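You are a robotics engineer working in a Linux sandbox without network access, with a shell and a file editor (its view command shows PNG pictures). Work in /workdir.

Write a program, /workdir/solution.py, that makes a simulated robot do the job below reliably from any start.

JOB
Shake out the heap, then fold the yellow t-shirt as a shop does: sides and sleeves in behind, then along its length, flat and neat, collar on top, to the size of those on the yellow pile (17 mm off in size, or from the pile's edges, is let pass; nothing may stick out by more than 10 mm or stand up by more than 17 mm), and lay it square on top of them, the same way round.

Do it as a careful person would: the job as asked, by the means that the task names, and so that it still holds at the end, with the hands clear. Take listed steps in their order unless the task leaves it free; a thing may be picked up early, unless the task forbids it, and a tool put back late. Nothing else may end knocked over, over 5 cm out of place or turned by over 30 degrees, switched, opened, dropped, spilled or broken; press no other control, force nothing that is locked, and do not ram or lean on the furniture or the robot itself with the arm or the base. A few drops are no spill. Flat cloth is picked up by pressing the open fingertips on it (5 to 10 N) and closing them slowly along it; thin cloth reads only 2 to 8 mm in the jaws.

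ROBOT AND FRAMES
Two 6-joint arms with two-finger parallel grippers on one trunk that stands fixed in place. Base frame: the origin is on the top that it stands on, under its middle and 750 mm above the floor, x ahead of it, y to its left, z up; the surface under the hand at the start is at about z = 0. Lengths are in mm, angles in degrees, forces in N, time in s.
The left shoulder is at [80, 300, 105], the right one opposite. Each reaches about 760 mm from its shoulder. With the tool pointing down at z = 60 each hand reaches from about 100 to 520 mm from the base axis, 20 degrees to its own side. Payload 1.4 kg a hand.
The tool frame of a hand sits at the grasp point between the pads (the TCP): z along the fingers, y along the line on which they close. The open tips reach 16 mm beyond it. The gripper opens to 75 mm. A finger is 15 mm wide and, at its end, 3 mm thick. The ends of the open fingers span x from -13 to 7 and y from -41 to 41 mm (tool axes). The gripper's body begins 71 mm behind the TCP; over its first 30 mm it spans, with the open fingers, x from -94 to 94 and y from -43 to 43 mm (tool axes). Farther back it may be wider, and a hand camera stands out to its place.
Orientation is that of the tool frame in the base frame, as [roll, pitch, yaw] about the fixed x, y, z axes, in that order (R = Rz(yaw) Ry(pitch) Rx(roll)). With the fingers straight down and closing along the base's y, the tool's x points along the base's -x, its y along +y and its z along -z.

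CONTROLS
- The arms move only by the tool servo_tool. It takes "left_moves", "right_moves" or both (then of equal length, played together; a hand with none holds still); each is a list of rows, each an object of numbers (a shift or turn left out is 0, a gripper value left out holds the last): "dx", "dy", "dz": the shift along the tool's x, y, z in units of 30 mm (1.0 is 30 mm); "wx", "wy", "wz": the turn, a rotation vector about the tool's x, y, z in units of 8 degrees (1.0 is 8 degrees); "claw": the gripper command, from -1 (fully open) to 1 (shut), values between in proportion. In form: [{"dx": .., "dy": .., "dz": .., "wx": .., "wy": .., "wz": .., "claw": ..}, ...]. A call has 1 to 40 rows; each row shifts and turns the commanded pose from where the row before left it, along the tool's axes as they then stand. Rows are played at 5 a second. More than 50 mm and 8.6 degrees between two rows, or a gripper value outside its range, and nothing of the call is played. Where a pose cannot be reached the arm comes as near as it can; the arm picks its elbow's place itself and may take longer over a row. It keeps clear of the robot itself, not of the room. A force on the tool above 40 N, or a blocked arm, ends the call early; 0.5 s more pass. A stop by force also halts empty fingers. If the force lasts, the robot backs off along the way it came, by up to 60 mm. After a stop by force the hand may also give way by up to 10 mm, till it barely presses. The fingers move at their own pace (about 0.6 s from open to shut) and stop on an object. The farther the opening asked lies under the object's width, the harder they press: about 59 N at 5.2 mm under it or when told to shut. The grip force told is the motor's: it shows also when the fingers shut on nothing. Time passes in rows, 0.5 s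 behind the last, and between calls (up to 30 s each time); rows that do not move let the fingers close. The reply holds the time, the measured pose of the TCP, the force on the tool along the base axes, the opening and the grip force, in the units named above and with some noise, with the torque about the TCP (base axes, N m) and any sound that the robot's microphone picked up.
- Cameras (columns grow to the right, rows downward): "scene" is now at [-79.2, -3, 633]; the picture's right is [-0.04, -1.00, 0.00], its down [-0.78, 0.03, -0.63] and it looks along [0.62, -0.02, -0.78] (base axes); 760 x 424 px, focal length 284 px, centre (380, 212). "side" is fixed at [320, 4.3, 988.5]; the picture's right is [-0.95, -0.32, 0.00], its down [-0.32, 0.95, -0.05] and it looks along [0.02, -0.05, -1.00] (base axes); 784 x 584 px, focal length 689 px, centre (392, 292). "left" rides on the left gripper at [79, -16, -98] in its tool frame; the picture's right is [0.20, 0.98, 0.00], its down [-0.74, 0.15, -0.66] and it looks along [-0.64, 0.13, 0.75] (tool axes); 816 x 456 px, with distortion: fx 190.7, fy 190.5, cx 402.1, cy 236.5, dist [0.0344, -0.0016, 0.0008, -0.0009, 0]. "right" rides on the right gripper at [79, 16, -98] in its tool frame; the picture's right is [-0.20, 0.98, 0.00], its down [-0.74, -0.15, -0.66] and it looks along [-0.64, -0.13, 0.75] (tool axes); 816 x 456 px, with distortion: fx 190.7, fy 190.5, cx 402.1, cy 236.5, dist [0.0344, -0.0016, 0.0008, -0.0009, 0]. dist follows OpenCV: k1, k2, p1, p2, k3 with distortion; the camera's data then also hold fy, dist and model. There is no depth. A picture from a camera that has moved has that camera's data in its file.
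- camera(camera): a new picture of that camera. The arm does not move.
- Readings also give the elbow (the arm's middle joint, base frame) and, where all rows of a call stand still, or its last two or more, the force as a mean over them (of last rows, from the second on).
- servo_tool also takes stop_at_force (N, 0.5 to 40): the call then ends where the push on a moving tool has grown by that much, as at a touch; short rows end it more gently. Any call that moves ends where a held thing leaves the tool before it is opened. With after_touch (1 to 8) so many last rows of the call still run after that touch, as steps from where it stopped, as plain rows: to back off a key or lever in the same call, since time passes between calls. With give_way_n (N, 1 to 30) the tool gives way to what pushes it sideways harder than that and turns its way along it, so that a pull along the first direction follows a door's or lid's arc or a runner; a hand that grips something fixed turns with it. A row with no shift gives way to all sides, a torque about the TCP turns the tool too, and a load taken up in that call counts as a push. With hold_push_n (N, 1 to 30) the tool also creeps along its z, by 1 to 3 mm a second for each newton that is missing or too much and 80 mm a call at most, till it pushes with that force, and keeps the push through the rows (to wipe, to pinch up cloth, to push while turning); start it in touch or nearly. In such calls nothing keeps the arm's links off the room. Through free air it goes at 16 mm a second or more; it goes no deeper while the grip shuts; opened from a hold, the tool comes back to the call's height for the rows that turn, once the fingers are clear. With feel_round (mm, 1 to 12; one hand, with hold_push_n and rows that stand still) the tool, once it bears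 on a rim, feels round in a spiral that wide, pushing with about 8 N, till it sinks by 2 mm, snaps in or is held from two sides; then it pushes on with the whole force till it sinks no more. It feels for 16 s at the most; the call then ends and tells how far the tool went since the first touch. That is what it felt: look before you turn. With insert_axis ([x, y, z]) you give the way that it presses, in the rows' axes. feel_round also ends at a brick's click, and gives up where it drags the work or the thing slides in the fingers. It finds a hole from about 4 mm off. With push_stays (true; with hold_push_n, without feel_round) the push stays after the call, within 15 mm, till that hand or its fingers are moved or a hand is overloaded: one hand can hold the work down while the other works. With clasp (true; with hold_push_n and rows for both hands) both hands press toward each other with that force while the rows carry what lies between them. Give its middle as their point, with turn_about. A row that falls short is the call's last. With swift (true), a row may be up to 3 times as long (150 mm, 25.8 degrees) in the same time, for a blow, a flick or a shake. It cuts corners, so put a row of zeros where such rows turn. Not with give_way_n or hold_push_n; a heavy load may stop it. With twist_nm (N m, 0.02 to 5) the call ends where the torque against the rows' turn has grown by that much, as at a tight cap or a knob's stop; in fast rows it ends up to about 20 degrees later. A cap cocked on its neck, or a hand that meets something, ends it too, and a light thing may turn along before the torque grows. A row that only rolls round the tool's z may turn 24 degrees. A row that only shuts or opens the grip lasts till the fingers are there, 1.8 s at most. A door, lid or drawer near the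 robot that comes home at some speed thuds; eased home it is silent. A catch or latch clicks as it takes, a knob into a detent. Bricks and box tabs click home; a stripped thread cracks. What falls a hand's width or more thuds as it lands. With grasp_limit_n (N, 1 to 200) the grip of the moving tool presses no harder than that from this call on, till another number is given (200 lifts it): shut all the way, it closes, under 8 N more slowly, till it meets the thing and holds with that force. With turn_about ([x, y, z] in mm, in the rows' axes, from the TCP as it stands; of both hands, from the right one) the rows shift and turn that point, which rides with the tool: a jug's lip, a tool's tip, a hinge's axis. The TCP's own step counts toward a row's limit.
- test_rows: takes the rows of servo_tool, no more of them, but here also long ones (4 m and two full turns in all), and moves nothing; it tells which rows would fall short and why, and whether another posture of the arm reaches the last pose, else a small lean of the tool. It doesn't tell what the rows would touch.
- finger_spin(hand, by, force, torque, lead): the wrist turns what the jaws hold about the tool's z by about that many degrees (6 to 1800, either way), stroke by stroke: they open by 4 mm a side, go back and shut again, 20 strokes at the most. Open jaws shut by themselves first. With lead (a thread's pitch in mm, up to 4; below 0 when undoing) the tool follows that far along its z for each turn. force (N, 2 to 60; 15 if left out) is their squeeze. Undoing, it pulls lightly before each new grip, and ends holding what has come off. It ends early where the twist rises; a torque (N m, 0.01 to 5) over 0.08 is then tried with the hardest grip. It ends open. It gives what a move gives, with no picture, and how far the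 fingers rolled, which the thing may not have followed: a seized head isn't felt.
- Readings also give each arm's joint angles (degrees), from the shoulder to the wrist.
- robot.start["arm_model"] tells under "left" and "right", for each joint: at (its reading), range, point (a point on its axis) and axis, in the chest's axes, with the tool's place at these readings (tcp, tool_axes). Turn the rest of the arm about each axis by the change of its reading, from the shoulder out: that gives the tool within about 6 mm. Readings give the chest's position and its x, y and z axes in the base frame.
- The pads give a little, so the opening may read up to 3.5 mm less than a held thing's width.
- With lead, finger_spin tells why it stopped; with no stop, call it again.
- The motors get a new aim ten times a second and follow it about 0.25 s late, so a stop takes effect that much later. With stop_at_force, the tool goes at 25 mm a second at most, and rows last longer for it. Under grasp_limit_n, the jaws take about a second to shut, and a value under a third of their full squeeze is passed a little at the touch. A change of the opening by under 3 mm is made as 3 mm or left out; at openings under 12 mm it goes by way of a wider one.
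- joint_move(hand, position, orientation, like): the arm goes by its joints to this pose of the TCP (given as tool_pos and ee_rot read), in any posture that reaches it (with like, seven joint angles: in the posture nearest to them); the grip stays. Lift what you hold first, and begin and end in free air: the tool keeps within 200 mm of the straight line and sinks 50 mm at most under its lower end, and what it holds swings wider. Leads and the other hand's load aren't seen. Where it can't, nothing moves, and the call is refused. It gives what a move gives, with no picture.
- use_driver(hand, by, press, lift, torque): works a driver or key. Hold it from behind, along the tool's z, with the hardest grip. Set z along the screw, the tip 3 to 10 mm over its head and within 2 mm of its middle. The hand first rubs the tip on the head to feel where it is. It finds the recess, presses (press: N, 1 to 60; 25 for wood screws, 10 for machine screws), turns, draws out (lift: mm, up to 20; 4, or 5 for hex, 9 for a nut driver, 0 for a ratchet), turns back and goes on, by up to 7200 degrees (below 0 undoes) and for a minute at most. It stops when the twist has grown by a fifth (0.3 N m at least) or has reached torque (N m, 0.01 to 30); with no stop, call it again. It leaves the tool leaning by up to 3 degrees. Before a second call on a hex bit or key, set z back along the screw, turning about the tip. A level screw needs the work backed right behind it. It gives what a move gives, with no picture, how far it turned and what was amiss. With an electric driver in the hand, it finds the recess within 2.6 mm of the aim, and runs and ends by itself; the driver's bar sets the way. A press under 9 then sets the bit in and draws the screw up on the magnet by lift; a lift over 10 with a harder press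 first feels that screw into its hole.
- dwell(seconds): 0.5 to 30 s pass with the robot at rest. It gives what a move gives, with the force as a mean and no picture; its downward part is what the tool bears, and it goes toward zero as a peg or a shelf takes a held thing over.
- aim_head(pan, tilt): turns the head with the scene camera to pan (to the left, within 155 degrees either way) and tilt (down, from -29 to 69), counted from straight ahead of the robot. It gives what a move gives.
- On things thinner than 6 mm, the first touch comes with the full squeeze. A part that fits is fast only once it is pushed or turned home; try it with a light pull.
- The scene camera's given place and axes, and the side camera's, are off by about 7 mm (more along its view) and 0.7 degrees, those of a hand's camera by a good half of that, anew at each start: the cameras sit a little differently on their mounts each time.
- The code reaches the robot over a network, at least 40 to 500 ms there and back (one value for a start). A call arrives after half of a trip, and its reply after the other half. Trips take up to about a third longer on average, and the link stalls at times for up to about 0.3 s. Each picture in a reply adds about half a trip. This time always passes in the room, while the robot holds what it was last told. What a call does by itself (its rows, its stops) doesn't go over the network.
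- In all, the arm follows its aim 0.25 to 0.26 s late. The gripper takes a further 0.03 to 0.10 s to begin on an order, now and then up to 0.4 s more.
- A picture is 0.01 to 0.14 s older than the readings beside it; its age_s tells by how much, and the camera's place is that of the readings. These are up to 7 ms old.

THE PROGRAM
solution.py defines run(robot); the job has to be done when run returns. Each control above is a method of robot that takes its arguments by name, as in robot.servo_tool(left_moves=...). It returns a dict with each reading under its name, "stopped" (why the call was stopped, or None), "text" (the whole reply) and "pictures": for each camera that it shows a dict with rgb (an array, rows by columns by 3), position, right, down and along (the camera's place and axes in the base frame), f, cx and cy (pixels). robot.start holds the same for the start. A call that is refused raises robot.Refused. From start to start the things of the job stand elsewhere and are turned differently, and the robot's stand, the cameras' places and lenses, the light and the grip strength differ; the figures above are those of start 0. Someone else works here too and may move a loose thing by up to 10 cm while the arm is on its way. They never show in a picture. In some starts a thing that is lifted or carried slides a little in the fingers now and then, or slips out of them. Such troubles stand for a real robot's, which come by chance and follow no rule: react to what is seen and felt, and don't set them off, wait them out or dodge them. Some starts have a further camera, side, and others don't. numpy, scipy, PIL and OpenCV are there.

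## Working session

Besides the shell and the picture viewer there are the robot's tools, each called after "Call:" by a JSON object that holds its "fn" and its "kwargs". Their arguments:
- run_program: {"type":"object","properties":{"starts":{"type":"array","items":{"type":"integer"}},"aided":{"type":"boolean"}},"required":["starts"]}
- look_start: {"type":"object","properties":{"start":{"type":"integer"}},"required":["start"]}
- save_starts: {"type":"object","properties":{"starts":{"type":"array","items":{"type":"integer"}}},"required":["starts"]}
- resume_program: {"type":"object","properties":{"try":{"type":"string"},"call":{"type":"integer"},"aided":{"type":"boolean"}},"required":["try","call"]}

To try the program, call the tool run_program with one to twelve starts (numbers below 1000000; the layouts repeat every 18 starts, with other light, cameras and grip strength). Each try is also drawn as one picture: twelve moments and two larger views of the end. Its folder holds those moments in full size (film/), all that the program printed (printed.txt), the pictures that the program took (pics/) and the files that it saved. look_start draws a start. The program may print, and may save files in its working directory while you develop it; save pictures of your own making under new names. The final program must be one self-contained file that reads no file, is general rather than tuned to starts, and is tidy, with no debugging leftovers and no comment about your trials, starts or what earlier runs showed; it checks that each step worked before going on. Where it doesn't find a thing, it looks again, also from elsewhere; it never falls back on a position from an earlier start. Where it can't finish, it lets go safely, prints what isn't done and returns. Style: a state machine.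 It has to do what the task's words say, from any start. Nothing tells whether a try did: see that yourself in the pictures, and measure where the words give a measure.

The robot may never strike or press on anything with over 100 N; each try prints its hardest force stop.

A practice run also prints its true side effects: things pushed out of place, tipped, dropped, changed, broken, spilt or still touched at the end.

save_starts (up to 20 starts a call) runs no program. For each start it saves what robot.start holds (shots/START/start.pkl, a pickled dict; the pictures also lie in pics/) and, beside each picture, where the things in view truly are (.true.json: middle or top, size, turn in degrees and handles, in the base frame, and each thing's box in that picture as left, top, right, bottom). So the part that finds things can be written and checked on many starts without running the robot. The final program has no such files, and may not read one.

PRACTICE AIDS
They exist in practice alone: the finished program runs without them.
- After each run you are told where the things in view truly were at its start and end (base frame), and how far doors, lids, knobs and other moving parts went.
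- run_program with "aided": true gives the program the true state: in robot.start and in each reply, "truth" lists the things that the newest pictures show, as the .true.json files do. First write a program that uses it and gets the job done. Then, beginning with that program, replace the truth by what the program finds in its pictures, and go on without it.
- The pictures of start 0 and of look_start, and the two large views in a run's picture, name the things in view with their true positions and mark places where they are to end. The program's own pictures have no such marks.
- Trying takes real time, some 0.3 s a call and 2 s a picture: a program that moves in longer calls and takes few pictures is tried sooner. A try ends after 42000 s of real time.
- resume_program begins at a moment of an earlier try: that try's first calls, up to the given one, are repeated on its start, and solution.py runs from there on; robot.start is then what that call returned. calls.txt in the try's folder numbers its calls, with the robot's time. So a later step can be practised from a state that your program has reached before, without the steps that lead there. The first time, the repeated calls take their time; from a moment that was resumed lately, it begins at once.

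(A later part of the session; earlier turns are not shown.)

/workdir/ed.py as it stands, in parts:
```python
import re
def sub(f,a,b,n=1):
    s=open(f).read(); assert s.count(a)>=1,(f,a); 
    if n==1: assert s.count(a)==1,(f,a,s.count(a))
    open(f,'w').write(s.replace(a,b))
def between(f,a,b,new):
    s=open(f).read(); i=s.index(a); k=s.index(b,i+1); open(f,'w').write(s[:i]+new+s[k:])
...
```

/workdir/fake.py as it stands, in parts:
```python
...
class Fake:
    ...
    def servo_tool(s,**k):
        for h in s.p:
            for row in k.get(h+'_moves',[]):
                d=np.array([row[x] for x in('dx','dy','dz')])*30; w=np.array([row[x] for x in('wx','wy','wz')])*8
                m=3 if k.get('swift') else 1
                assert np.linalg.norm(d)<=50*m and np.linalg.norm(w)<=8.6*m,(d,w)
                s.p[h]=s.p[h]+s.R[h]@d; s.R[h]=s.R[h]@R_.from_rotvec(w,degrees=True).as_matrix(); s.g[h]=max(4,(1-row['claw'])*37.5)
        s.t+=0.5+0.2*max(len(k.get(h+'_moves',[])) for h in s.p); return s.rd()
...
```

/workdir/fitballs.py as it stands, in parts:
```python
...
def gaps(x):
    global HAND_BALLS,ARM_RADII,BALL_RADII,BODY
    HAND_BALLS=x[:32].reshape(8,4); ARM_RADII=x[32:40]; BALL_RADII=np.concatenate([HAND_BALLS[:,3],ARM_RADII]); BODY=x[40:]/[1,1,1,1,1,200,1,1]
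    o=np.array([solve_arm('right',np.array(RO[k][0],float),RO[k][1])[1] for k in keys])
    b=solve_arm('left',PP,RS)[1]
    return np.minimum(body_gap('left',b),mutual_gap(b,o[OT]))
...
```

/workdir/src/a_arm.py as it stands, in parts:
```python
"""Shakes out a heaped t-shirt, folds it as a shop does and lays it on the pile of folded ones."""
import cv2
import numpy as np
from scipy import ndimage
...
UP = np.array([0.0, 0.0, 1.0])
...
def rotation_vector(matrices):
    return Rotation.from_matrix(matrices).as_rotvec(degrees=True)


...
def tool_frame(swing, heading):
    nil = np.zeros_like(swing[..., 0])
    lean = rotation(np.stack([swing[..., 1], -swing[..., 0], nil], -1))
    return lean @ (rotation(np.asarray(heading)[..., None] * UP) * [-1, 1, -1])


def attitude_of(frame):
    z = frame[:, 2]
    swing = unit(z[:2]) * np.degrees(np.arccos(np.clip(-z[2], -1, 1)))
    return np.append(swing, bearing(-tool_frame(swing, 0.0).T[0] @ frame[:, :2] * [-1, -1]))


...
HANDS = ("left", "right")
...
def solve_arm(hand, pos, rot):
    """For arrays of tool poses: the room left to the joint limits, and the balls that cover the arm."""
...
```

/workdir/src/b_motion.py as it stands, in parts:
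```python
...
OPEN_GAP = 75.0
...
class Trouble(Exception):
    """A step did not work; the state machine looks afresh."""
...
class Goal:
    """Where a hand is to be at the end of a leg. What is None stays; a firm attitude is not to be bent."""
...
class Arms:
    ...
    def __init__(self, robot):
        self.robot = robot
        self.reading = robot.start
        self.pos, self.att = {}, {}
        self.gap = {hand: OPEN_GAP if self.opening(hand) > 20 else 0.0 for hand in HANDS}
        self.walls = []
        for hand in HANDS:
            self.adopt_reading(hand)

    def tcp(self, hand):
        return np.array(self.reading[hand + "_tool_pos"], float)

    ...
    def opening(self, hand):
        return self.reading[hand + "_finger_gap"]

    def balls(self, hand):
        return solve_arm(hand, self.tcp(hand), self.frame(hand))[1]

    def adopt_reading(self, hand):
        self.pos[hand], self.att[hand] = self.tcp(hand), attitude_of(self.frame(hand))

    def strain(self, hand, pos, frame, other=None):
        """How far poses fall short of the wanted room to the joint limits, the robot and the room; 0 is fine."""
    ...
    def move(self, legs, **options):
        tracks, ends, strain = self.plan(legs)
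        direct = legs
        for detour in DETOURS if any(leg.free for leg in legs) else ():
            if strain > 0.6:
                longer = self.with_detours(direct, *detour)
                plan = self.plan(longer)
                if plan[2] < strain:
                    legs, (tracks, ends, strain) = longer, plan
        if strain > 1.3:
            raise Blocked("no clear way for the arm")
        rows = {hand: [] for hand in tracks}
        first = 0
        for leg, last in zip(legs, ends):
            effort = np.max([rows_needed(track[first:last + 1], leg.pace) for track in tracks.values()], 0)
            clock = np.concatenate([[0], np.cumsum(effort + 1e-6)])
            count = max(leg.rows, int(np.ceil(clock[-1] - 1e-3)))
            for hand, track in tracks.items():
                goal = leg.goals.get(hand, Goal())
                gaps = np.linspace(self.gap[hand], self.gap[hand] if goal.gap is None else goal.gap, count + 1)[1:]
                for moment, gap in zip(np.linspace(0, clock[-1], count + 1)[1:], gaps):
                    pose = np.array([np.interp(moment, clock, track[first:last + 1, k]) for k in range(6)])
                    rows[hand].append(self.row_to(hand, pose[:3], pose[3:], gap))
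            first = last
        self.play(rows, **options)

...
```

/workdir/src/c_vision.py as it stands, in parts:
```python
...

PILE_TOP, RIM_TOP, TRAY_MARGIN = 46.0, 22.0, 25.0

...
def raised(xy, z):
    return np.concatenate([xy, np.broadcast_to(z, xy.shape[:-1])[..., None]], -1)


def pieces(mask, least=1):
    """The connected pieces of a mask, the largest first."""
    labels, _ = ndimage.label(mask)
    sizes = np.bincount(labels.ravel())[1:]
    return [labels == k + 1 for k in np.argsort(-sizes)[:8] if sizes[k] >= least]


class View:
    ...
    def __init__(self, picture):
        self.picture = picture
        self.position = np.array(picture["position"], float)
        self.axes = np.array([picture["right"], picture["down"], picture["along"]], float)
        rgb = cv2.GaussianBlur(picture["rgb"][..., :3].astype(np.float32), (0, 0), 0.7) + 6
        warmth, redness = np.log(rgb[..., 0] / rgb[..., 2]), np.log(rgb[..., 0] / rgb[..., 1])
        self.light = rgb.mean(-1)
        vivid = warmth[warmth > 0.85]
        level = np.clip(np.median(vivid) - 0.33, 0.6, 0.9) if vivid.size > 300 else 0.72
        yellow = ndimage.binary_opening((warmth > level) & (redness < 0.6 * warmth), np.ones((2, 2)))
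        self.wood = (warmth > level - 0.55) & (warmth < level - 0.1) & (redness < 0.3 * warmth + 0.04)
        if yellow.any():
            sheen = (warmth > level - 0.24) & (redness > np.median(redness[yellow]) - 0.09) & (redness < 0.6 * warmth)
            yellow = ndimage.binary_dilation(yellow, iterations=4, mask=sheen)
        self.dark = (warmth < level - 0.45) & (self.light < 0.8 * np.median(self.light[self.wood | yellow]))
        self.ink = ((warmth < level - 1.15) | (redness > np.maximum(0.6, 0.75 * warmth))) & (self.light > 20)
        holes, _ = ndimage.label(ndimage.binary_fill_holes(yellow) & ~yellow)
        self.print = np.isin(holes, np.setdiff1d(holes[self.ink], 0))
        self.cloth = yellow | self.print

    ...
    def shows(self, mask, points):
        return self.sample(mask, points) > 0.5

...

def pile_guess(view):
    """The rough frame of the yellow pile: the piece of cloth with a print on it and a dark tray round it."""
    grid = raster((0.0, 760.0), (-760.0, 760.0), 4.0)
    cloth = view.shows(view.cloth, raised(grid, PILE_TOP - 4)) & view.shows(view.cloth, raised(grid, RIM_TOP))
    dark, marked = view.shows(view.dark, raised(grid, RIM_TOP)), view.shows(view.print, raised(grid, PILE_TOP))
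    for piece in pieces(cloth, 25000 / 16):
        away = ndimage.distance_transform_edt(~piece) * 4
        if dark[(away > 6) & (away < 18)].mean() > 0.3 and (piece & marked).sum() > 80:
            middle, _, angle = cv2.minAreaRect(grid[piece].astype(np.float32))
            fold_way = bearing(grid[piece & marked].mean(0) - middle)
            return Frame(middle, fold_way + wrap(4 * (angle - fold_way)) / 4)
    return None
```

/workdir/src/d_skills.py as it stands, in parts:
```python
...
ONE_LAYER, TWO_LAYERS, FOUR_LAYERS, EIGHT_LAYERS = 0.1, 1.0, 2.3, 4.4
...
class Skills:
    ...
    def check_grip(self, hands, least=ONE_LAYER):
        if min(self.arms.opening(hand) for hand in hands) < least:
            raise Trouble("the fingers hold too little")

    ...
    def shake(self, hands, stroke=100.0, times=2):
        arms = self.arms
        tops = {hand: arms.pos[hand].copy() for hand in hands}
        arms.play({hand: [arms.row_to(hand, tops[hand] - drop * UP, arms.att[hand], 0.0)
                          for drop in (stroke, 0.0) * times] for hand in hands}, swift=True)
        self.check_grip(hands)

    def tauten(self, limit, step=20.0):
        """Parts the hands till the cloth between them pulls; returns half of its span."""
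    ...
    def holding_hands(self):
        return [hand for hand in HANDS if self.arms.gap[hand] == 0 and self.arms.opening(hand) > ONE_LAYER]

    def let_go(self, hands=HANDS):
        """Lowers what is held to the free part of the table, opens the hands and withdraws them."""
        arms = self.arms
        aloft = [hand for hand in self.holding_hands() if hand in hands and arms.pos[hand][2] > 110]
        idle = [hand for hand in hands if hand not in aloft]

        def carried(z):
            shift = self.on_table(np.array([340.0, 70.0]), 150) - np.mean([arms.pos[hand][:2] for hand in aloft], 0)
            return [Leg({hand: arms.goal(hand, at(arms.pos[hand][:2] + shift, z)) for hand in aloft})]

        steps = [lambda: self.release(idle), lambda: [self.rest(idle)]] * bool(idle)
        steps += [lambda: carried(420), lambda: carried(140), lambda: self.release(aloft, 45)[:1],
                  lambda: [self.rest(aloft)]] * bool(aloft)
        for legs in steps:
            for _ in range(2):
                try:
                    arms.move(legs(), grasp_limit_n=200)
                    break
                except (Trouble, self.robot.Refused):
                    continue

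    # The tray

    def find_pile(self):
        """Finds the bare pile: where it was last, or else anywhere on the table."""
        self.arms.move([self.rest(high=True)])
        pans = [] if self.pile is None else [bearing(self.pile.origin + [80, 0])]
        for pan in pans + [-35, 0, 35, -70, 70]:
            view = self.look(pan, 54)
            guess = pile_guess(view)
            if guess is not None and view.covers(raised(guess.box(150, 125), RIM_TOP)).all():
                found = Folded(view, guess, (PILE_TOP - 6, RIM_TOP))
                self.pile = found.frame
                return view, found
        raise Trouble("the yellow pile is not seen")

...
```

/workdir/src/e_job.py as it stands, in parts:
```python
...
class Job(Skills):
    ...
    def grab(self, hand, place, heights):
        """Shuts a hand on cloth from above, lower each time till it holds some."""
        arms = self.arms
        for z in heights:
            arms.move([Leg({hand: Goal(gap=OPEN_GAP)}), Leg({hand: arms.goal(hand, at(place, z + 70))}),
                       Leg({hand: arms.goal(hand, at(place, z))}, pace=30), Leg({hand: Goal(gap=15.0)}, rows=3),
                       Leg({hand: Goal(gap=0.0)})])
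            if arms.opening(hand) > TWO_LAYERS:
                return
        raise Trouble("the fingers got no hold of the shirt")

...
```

View /workdir/v/a.png

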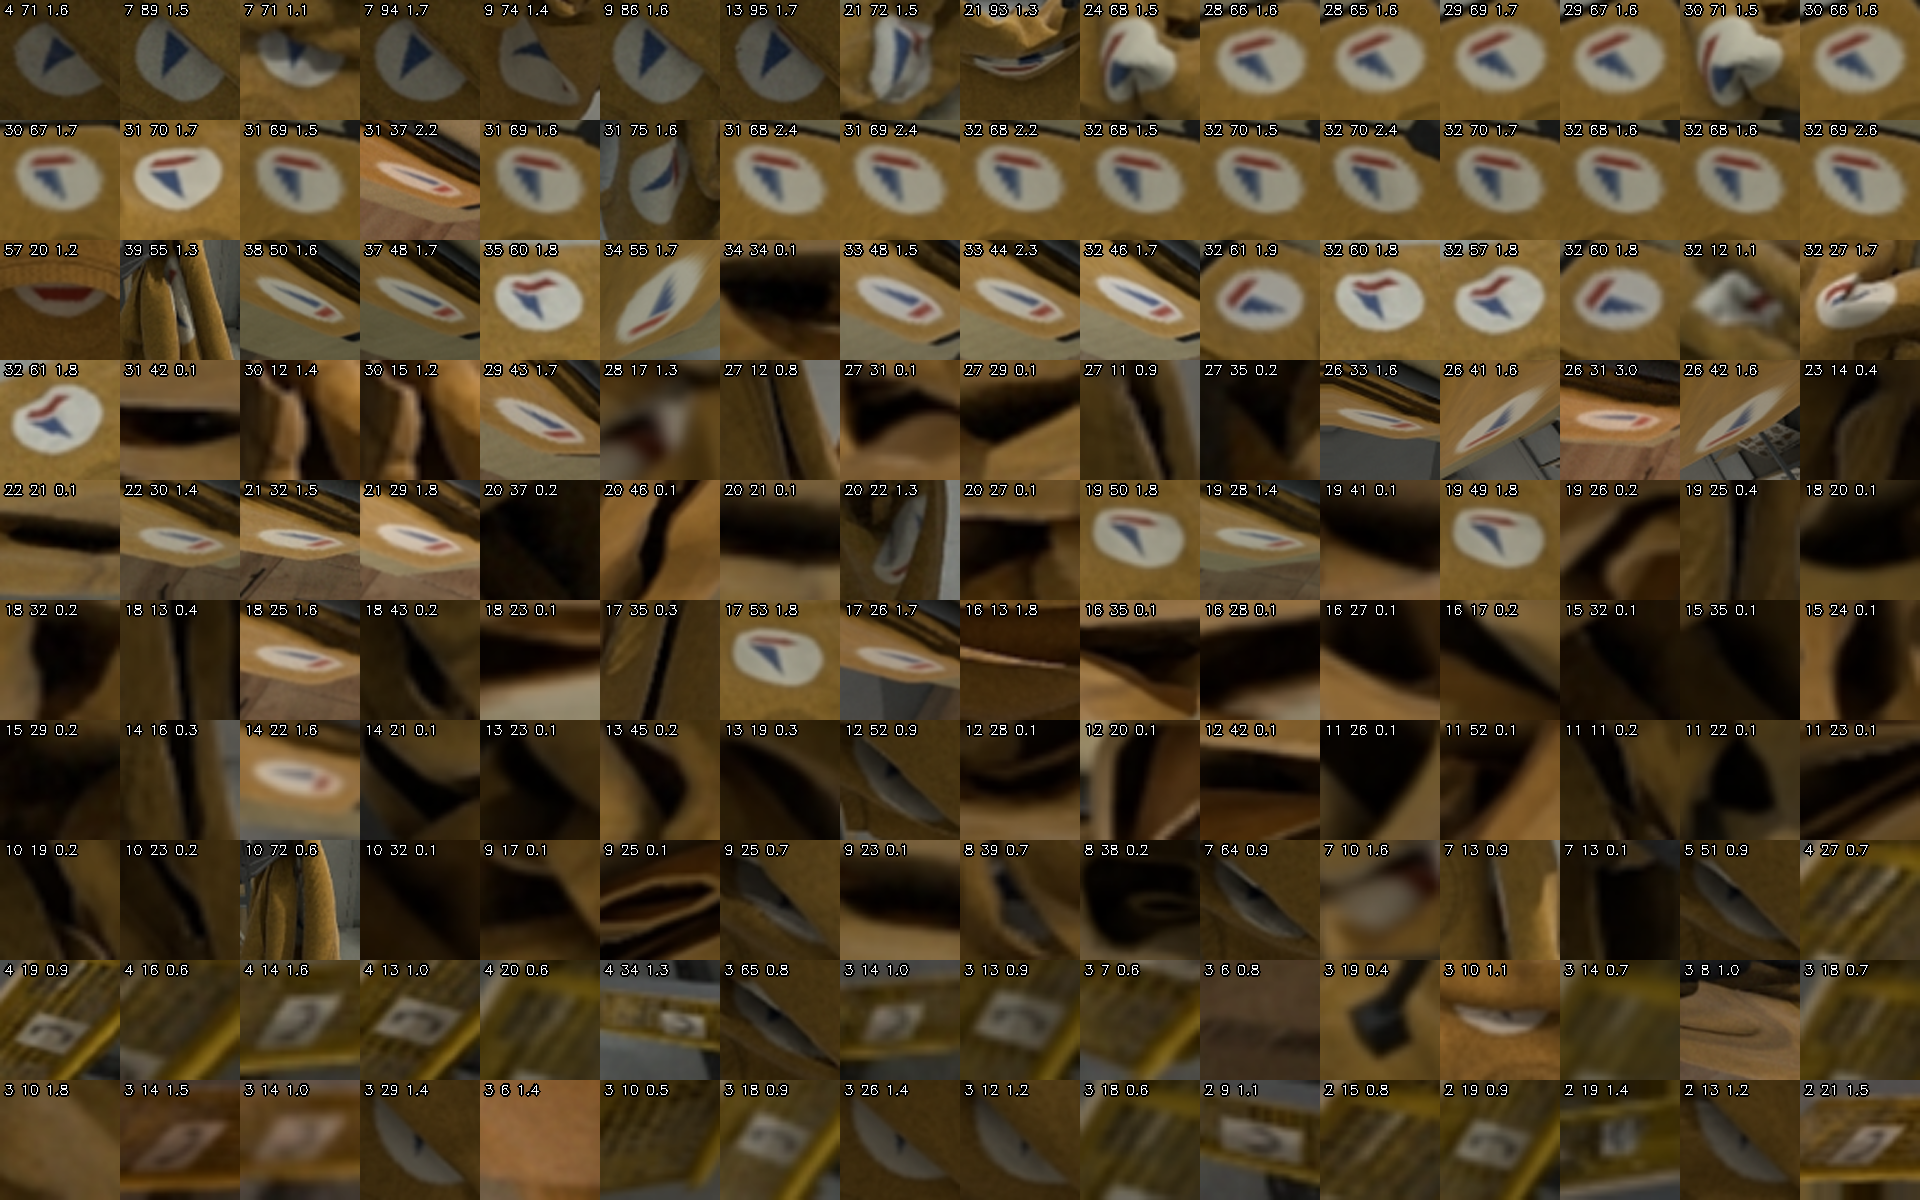

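```bash
cd /workdir; cp -r src /tmp/src_bak_065; cat > /tmp/edit1.py <<'EOF'
exec(open('/workdir/ed.py').read())
sub(A,'"""\nimport cv2','"""\nimport re\n\nimport cv2')
# vision
between(C,'        self.ink = (','        self.cloth = yellow | self.print','''        self.print = np.zeros_like(yellow)
        for hole in pieces(ndimage.binary_fill_holes(yellow) & ~yellow, 30):
            white = np.median(self.light[hole]) > 0.85 * np.median(self.light[yellow])
            with_blue = np.median(warmth[hole]) - warmth[hole].min() > 0.3
            self.print |= hole & white & with_blue
''')
sub(C,'def pile_guess(view):','def pile_guess(view, top):')
sub(C,'raised(grid, PILE_TOP - 4))','raised(grid, top - 4))')
sub(C,'view.shows(view.print, raised(grid, PILE_TOP))','view.shows(view.print, raised(grid, top))')
sub(C,'.mean() > 0.3 and','.mean() > 0.37 and')
sub(C,'PILE_TOP, RIM_TOP, TRAY_MARGIN = 46.0, 22.0, 25.0','PILE_TOP, STACK_TOP, RIM_TOP, TRAY_MARGIN = 46.0, 69.0, 22.0, 25.0')
# motion
sub(B,"        rows = {hand: [] for hand in tracks}\n        first = 0\n","        poses, gaps = {hand: [] for hand in tracks}, dict(self.gap)\n        first = 0\n")
s=open(B).read()
i=s.index("                goal = leg.goals.get(hand, Goal())\n")
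s=s[:i]+'''                was, wanted = gaps[hand], leg.goals.get(hand, Goal()).gap
                gaps[hand] = was if wanted is None else wanted
                for share in np.arange(1, count + 1) / count:
                    pose = np.array([np.interp(share * clock[-1], clock, track[first:last + 1, k]) for k in range(6)])
                    poses[hand].append((pose[:3], pose[3:], was + share * (gaps[hand] - was)))
            first = last
        self.play(poses, **options)

    def rows(self, hand, poses):
        pos, frame, rows = self.pos[hand], tool_frame(self.att[hand][:2], self.att[hand][2]), []
        for next_pos, att, gap in poses:
            next_frame = tool_frame(att[:2], att[2])
            values = [*frame.T @ (next_pos - pos) / 30, *rotation_vector(frame.T @ next_frame) / 8, 1 - 2 * gap / OPEN_GAP]
            rows.append({key: float(value) for key, value in zip(("dx", "dy", "dz", "wx", "wy", "wz", "claw"), values)})
            pos, frame = next_pos, next_frame
        return rows

    def play(self, poses, **options):
        """Takes hands through poses, each a position, an attitude and an opening; goes on after a row that falls short."""
        played, count = 0, len(next(iter(poses.values())))
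        while played < count:
            moves = {hand + "_moves": self.rows(hand, poses[hand][played:played + 40]) for hand in poses}
            self.reading = self.robot.servo_tool(**moves, **options)
            if self.reading["stopped"]:
                for hand in poses:
                    self.adopt_reading(hand)
                raise Trouble("a move was stopped")
            short = re.search(r"out of reach.*?rows? (\\d+)", self.reading["text"])
            played = min(played + (int(short[1]) if short else 40), count)
            for hand in poses:
                self.pos[hand], self.att[hand], self.gap[hand] = poses[hand][played - 1]
            if any(self.lag(hand) > (45 if self.pos[hand][2] < 70 else 14 if short else 38) for hand in poses):
                raise Trouble("a move ended short of its goal")

    def realign(self, hand):
        """Sends a hand that stands free to the pose that is kept for it here, should it be elsewhere."""
        if self.lag(hand) > 9:
            frame = Rotation.from_matrix(tool_frame(self.att[hand][:2], self.att[hand][2]))
            self.reading = self.robot.joint_move(hand=hand, position=self.pos[hand].tolist(),
                                                 orientation=frame.as_euler("xyz", degrees=True).tolist(),
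                                                 like=self.reading[hand + "_joint angles"])
'''
open(B,'w').write(s)
sub(B,'''        self.pos, self.att = {}, {}
        self.gap = {hand: OPEN_GAP if self.opening(hand) > 20 else 0.0 for hand in HANDS}
''','''        self.pos, self.att, self.gap = {}, {}, {}
''')
sub(B,'''    def balls(self, hand):
        return solve_arm(hand, self.tcp(hand), self.frame(hand))[1]
''','''    def squeeze(self, hand):
        return self.reading[hand + "_grip_force"]

    def lag(self, hand):
        return np.linalg.norm(self.tcp(hand) - self.pos[hand])
''')
sub(B,"attitude_of(self.frame(hand))\n","attitude_of(self.frame(hand))\n        self.gap[hand] = min(self.opening(hand), OPEN_GAP) if self.opening(hand) > 14 else 0.0\n")
# skills
between(D,"        tops = {hand: arms.pos[hand].copy()","        self.check_grip(hands)\n\n    def tauten",'''        arms.play({hand: [(arms.pos[hand] - drop * UP, arms.att[hand], 0.0) for drop in (stroke, 0.0) * times]
                   for hand in hands}, swift=True)
''')
sub(D,"        return [hand for hand in HANDS if self.arms.gap[hand] == 0 and self.arms.opening(hand) > ONE_LAYER]",
"        arms = self.arms\n        return [hand for hand in HANDS if arms.gap[hand] == 0 and arms.opening(hand) > ONE_LAYER and arms.squeeze(hand) > 1]")
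sub(D,'''                except (Trouble, self.robot.Refused):
                    continue
''','''                except (Trouble, self.robot.Refused):
                    continue
        for hand in hands:
            if arms.gap[hand] > 0 and arms.pos[hand][2] > 200:
                with contextlib.suppress(self.robot.Refused):
                    arms.realign(hand)
''')
sub(A,'import re\n','import contextlib\nimport re\n')
sub(D,'''    def find_pile(self):
        """Finds the bare pile:''','''    def find_pile(self, top=PILE_TOP):
        """Finds the pile:''')
sub(D,'pile_guess(view)','pile_guess(view, top)')
sub(D,'(PILE_TOP - 6, RIM_TOP)','(top - 6, RIM_TOP)')
EOF
cat ed.py; python /tmp/edit1.py; grep -n "arms.balls\|\.balls(" src/*.py dry*.py | head; cat dry2.py | head -50
```

```text
import re
def sub(f,a,b,n=1):
    s=open(f).read(); assert s.count(a)>=1,(f,a); 
    if n==1: assert s.count(a)==1,(f,a,s.count(a))
    open(f,'w').write(s.replace(a,b))
def between(f,a,b,new):
    s=open(f).read(); i=s.index(a); k=s.index(b,i+1); open(f,'w').write(s[:i]+new+s[k:])
A,B,C,D,E_=('src/a_arm.py','src/b_motion.py','src/c_vision.py','src/d_skills.py','src/e_job.py')
import sys,os; sys.path.insert(0,'/workdir')
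from fake import Fake
os.makedirs('/tmp/f_start0',exist_ok=True); os.chdir('/tmp/f_start0'); open('log.txt','w')
exec(open('/workdir/devx.py').read())
plan=Arms.plan; notes=[]
def plan2(s,legs,start=None):
    out=plan(s,legs,start)
    if out[2]>0.45:
        o=f'STRAIN {out[2]:.2f}'
        for h,t in out[0].items():
            fr=tool_frame(t[:,3:5],t[:,5]); sl,B=solve_arm(h,t[:,:3],fr); st=s.strain(h,t[:,:3],fr); k=st.argmax()
            if st[k]>0.4: o+=f' [{h} {k}/{len(t)} {I(t[k,:6])} slack {sl[k]:.0f} body {body_gap(h,B)[k]:.0f}]'
        notes.append(o)
    return out
Arms.plan=plan2
class D:
    def __init__(s,**k): s.__dict__.update(k)
    def tip(s,*a): return s.t
    def extent(s,a): return s.t[1],0
def job():
    r=Fake((396,297,113),(398,-297,119),40); j=Job(r); j.pile=Frame((310,-395)); j.pile_size=np.array([224,186.])
    j.edges=[(direction(a),o) for a,o in ((0,555),(90,425),(180,200),(-90,900))]; j.arms.walls=j.edges[1:3]
    j.match=lambda *a:None; j.arms.move([j.rest()]); return j
def show(name,j,f):
    t=j.arms.reading['t']
    try: f()
    except Trouble as e: notes.append('TROUBLE '+str(e))
    print(name,f"{j.arms.reading['t']-t:.1f}s",*notes); notes.clear()
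def tip_take(j,dx=0,dy=0):
    def take(f):
        h=OTHER[j.holder]; side=SIDE[j.holder]
        j.pinch(j.spots(BASE,{h:(282+dx,side*(14+dy),side*51)},42.),None)
    return take
if __name__=='__main__':
  for L in (200,260,320,420,520):
    for v in (0,):
        j=job(); j.holder='left'; j.holds_end=True; j.arms.move([Leg({'left':Goal(np.array([300,50,30.]),attitude(-40),0.)},free=True)])
        j.look_at_hanging=lambda h:D(t=(v,550-L)); j.take=tip_take(j,20,30); show(f'hang {L} {v}',j,j.hang)
        if L>220:
            j.tauten=lambda *a:j.arms.move([j.abreast(400,230,490)]) or 230; show('  stretch',j,j.stretch); show('  trade',j,j.trade); show('  stretch',j,j.stretch)
  for half,tilt,dep in ((240,0,215),(225,4,260),(150,0,420),(165,30,390),(165,-30,330),(220,0,340),(220,20,400),(190,-24,300)):
    j=job(); j.arms.move([j.abreast(400,half,490)]); j.half_span=half; j.drape=D(tilt=tilt); j.look_at_hanging=lambda h:D(tilt=0,middle=-2*tilt,depth=dep)
    show(f'lay {half} {tilt} {dep}',j,j.lay_lower_edge)
  j=job(); j.arms.gap=dict(left=0.,right=0.); j.arms.move([j.along_hem(420,146,490,82)]); j.half_span=146; show('turn',j,j.turn_over)
  for fr in (Frame((303,-30),78),Frame((285,-30),90),Frame((303,-30),65),Frame((285,0),0),Frame((285,30),20),Frame((115,0),0)):
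    j=job(); sp=j.spots(fr,{h:(0,SIDE[h]*142,-90*SIDE[h]) for h in HANDS},34.)
    j.take=lambda f:j.pinch(sp,None); j.half_span=142; j.look_at_hanging=lambda h:D(depths=lambda:[0],print_depth=lambda:None)
    show(f'take {I(fr.origin)} {fr.heading} {[I(s.att) for s in sp.values()]}',j,j.take_hem)
    j.holder='left'; j.look_at_hanging=lambda h:D(t=(0,100)); j.take=tip_take(j); show('  trade',j,j.trade)
```

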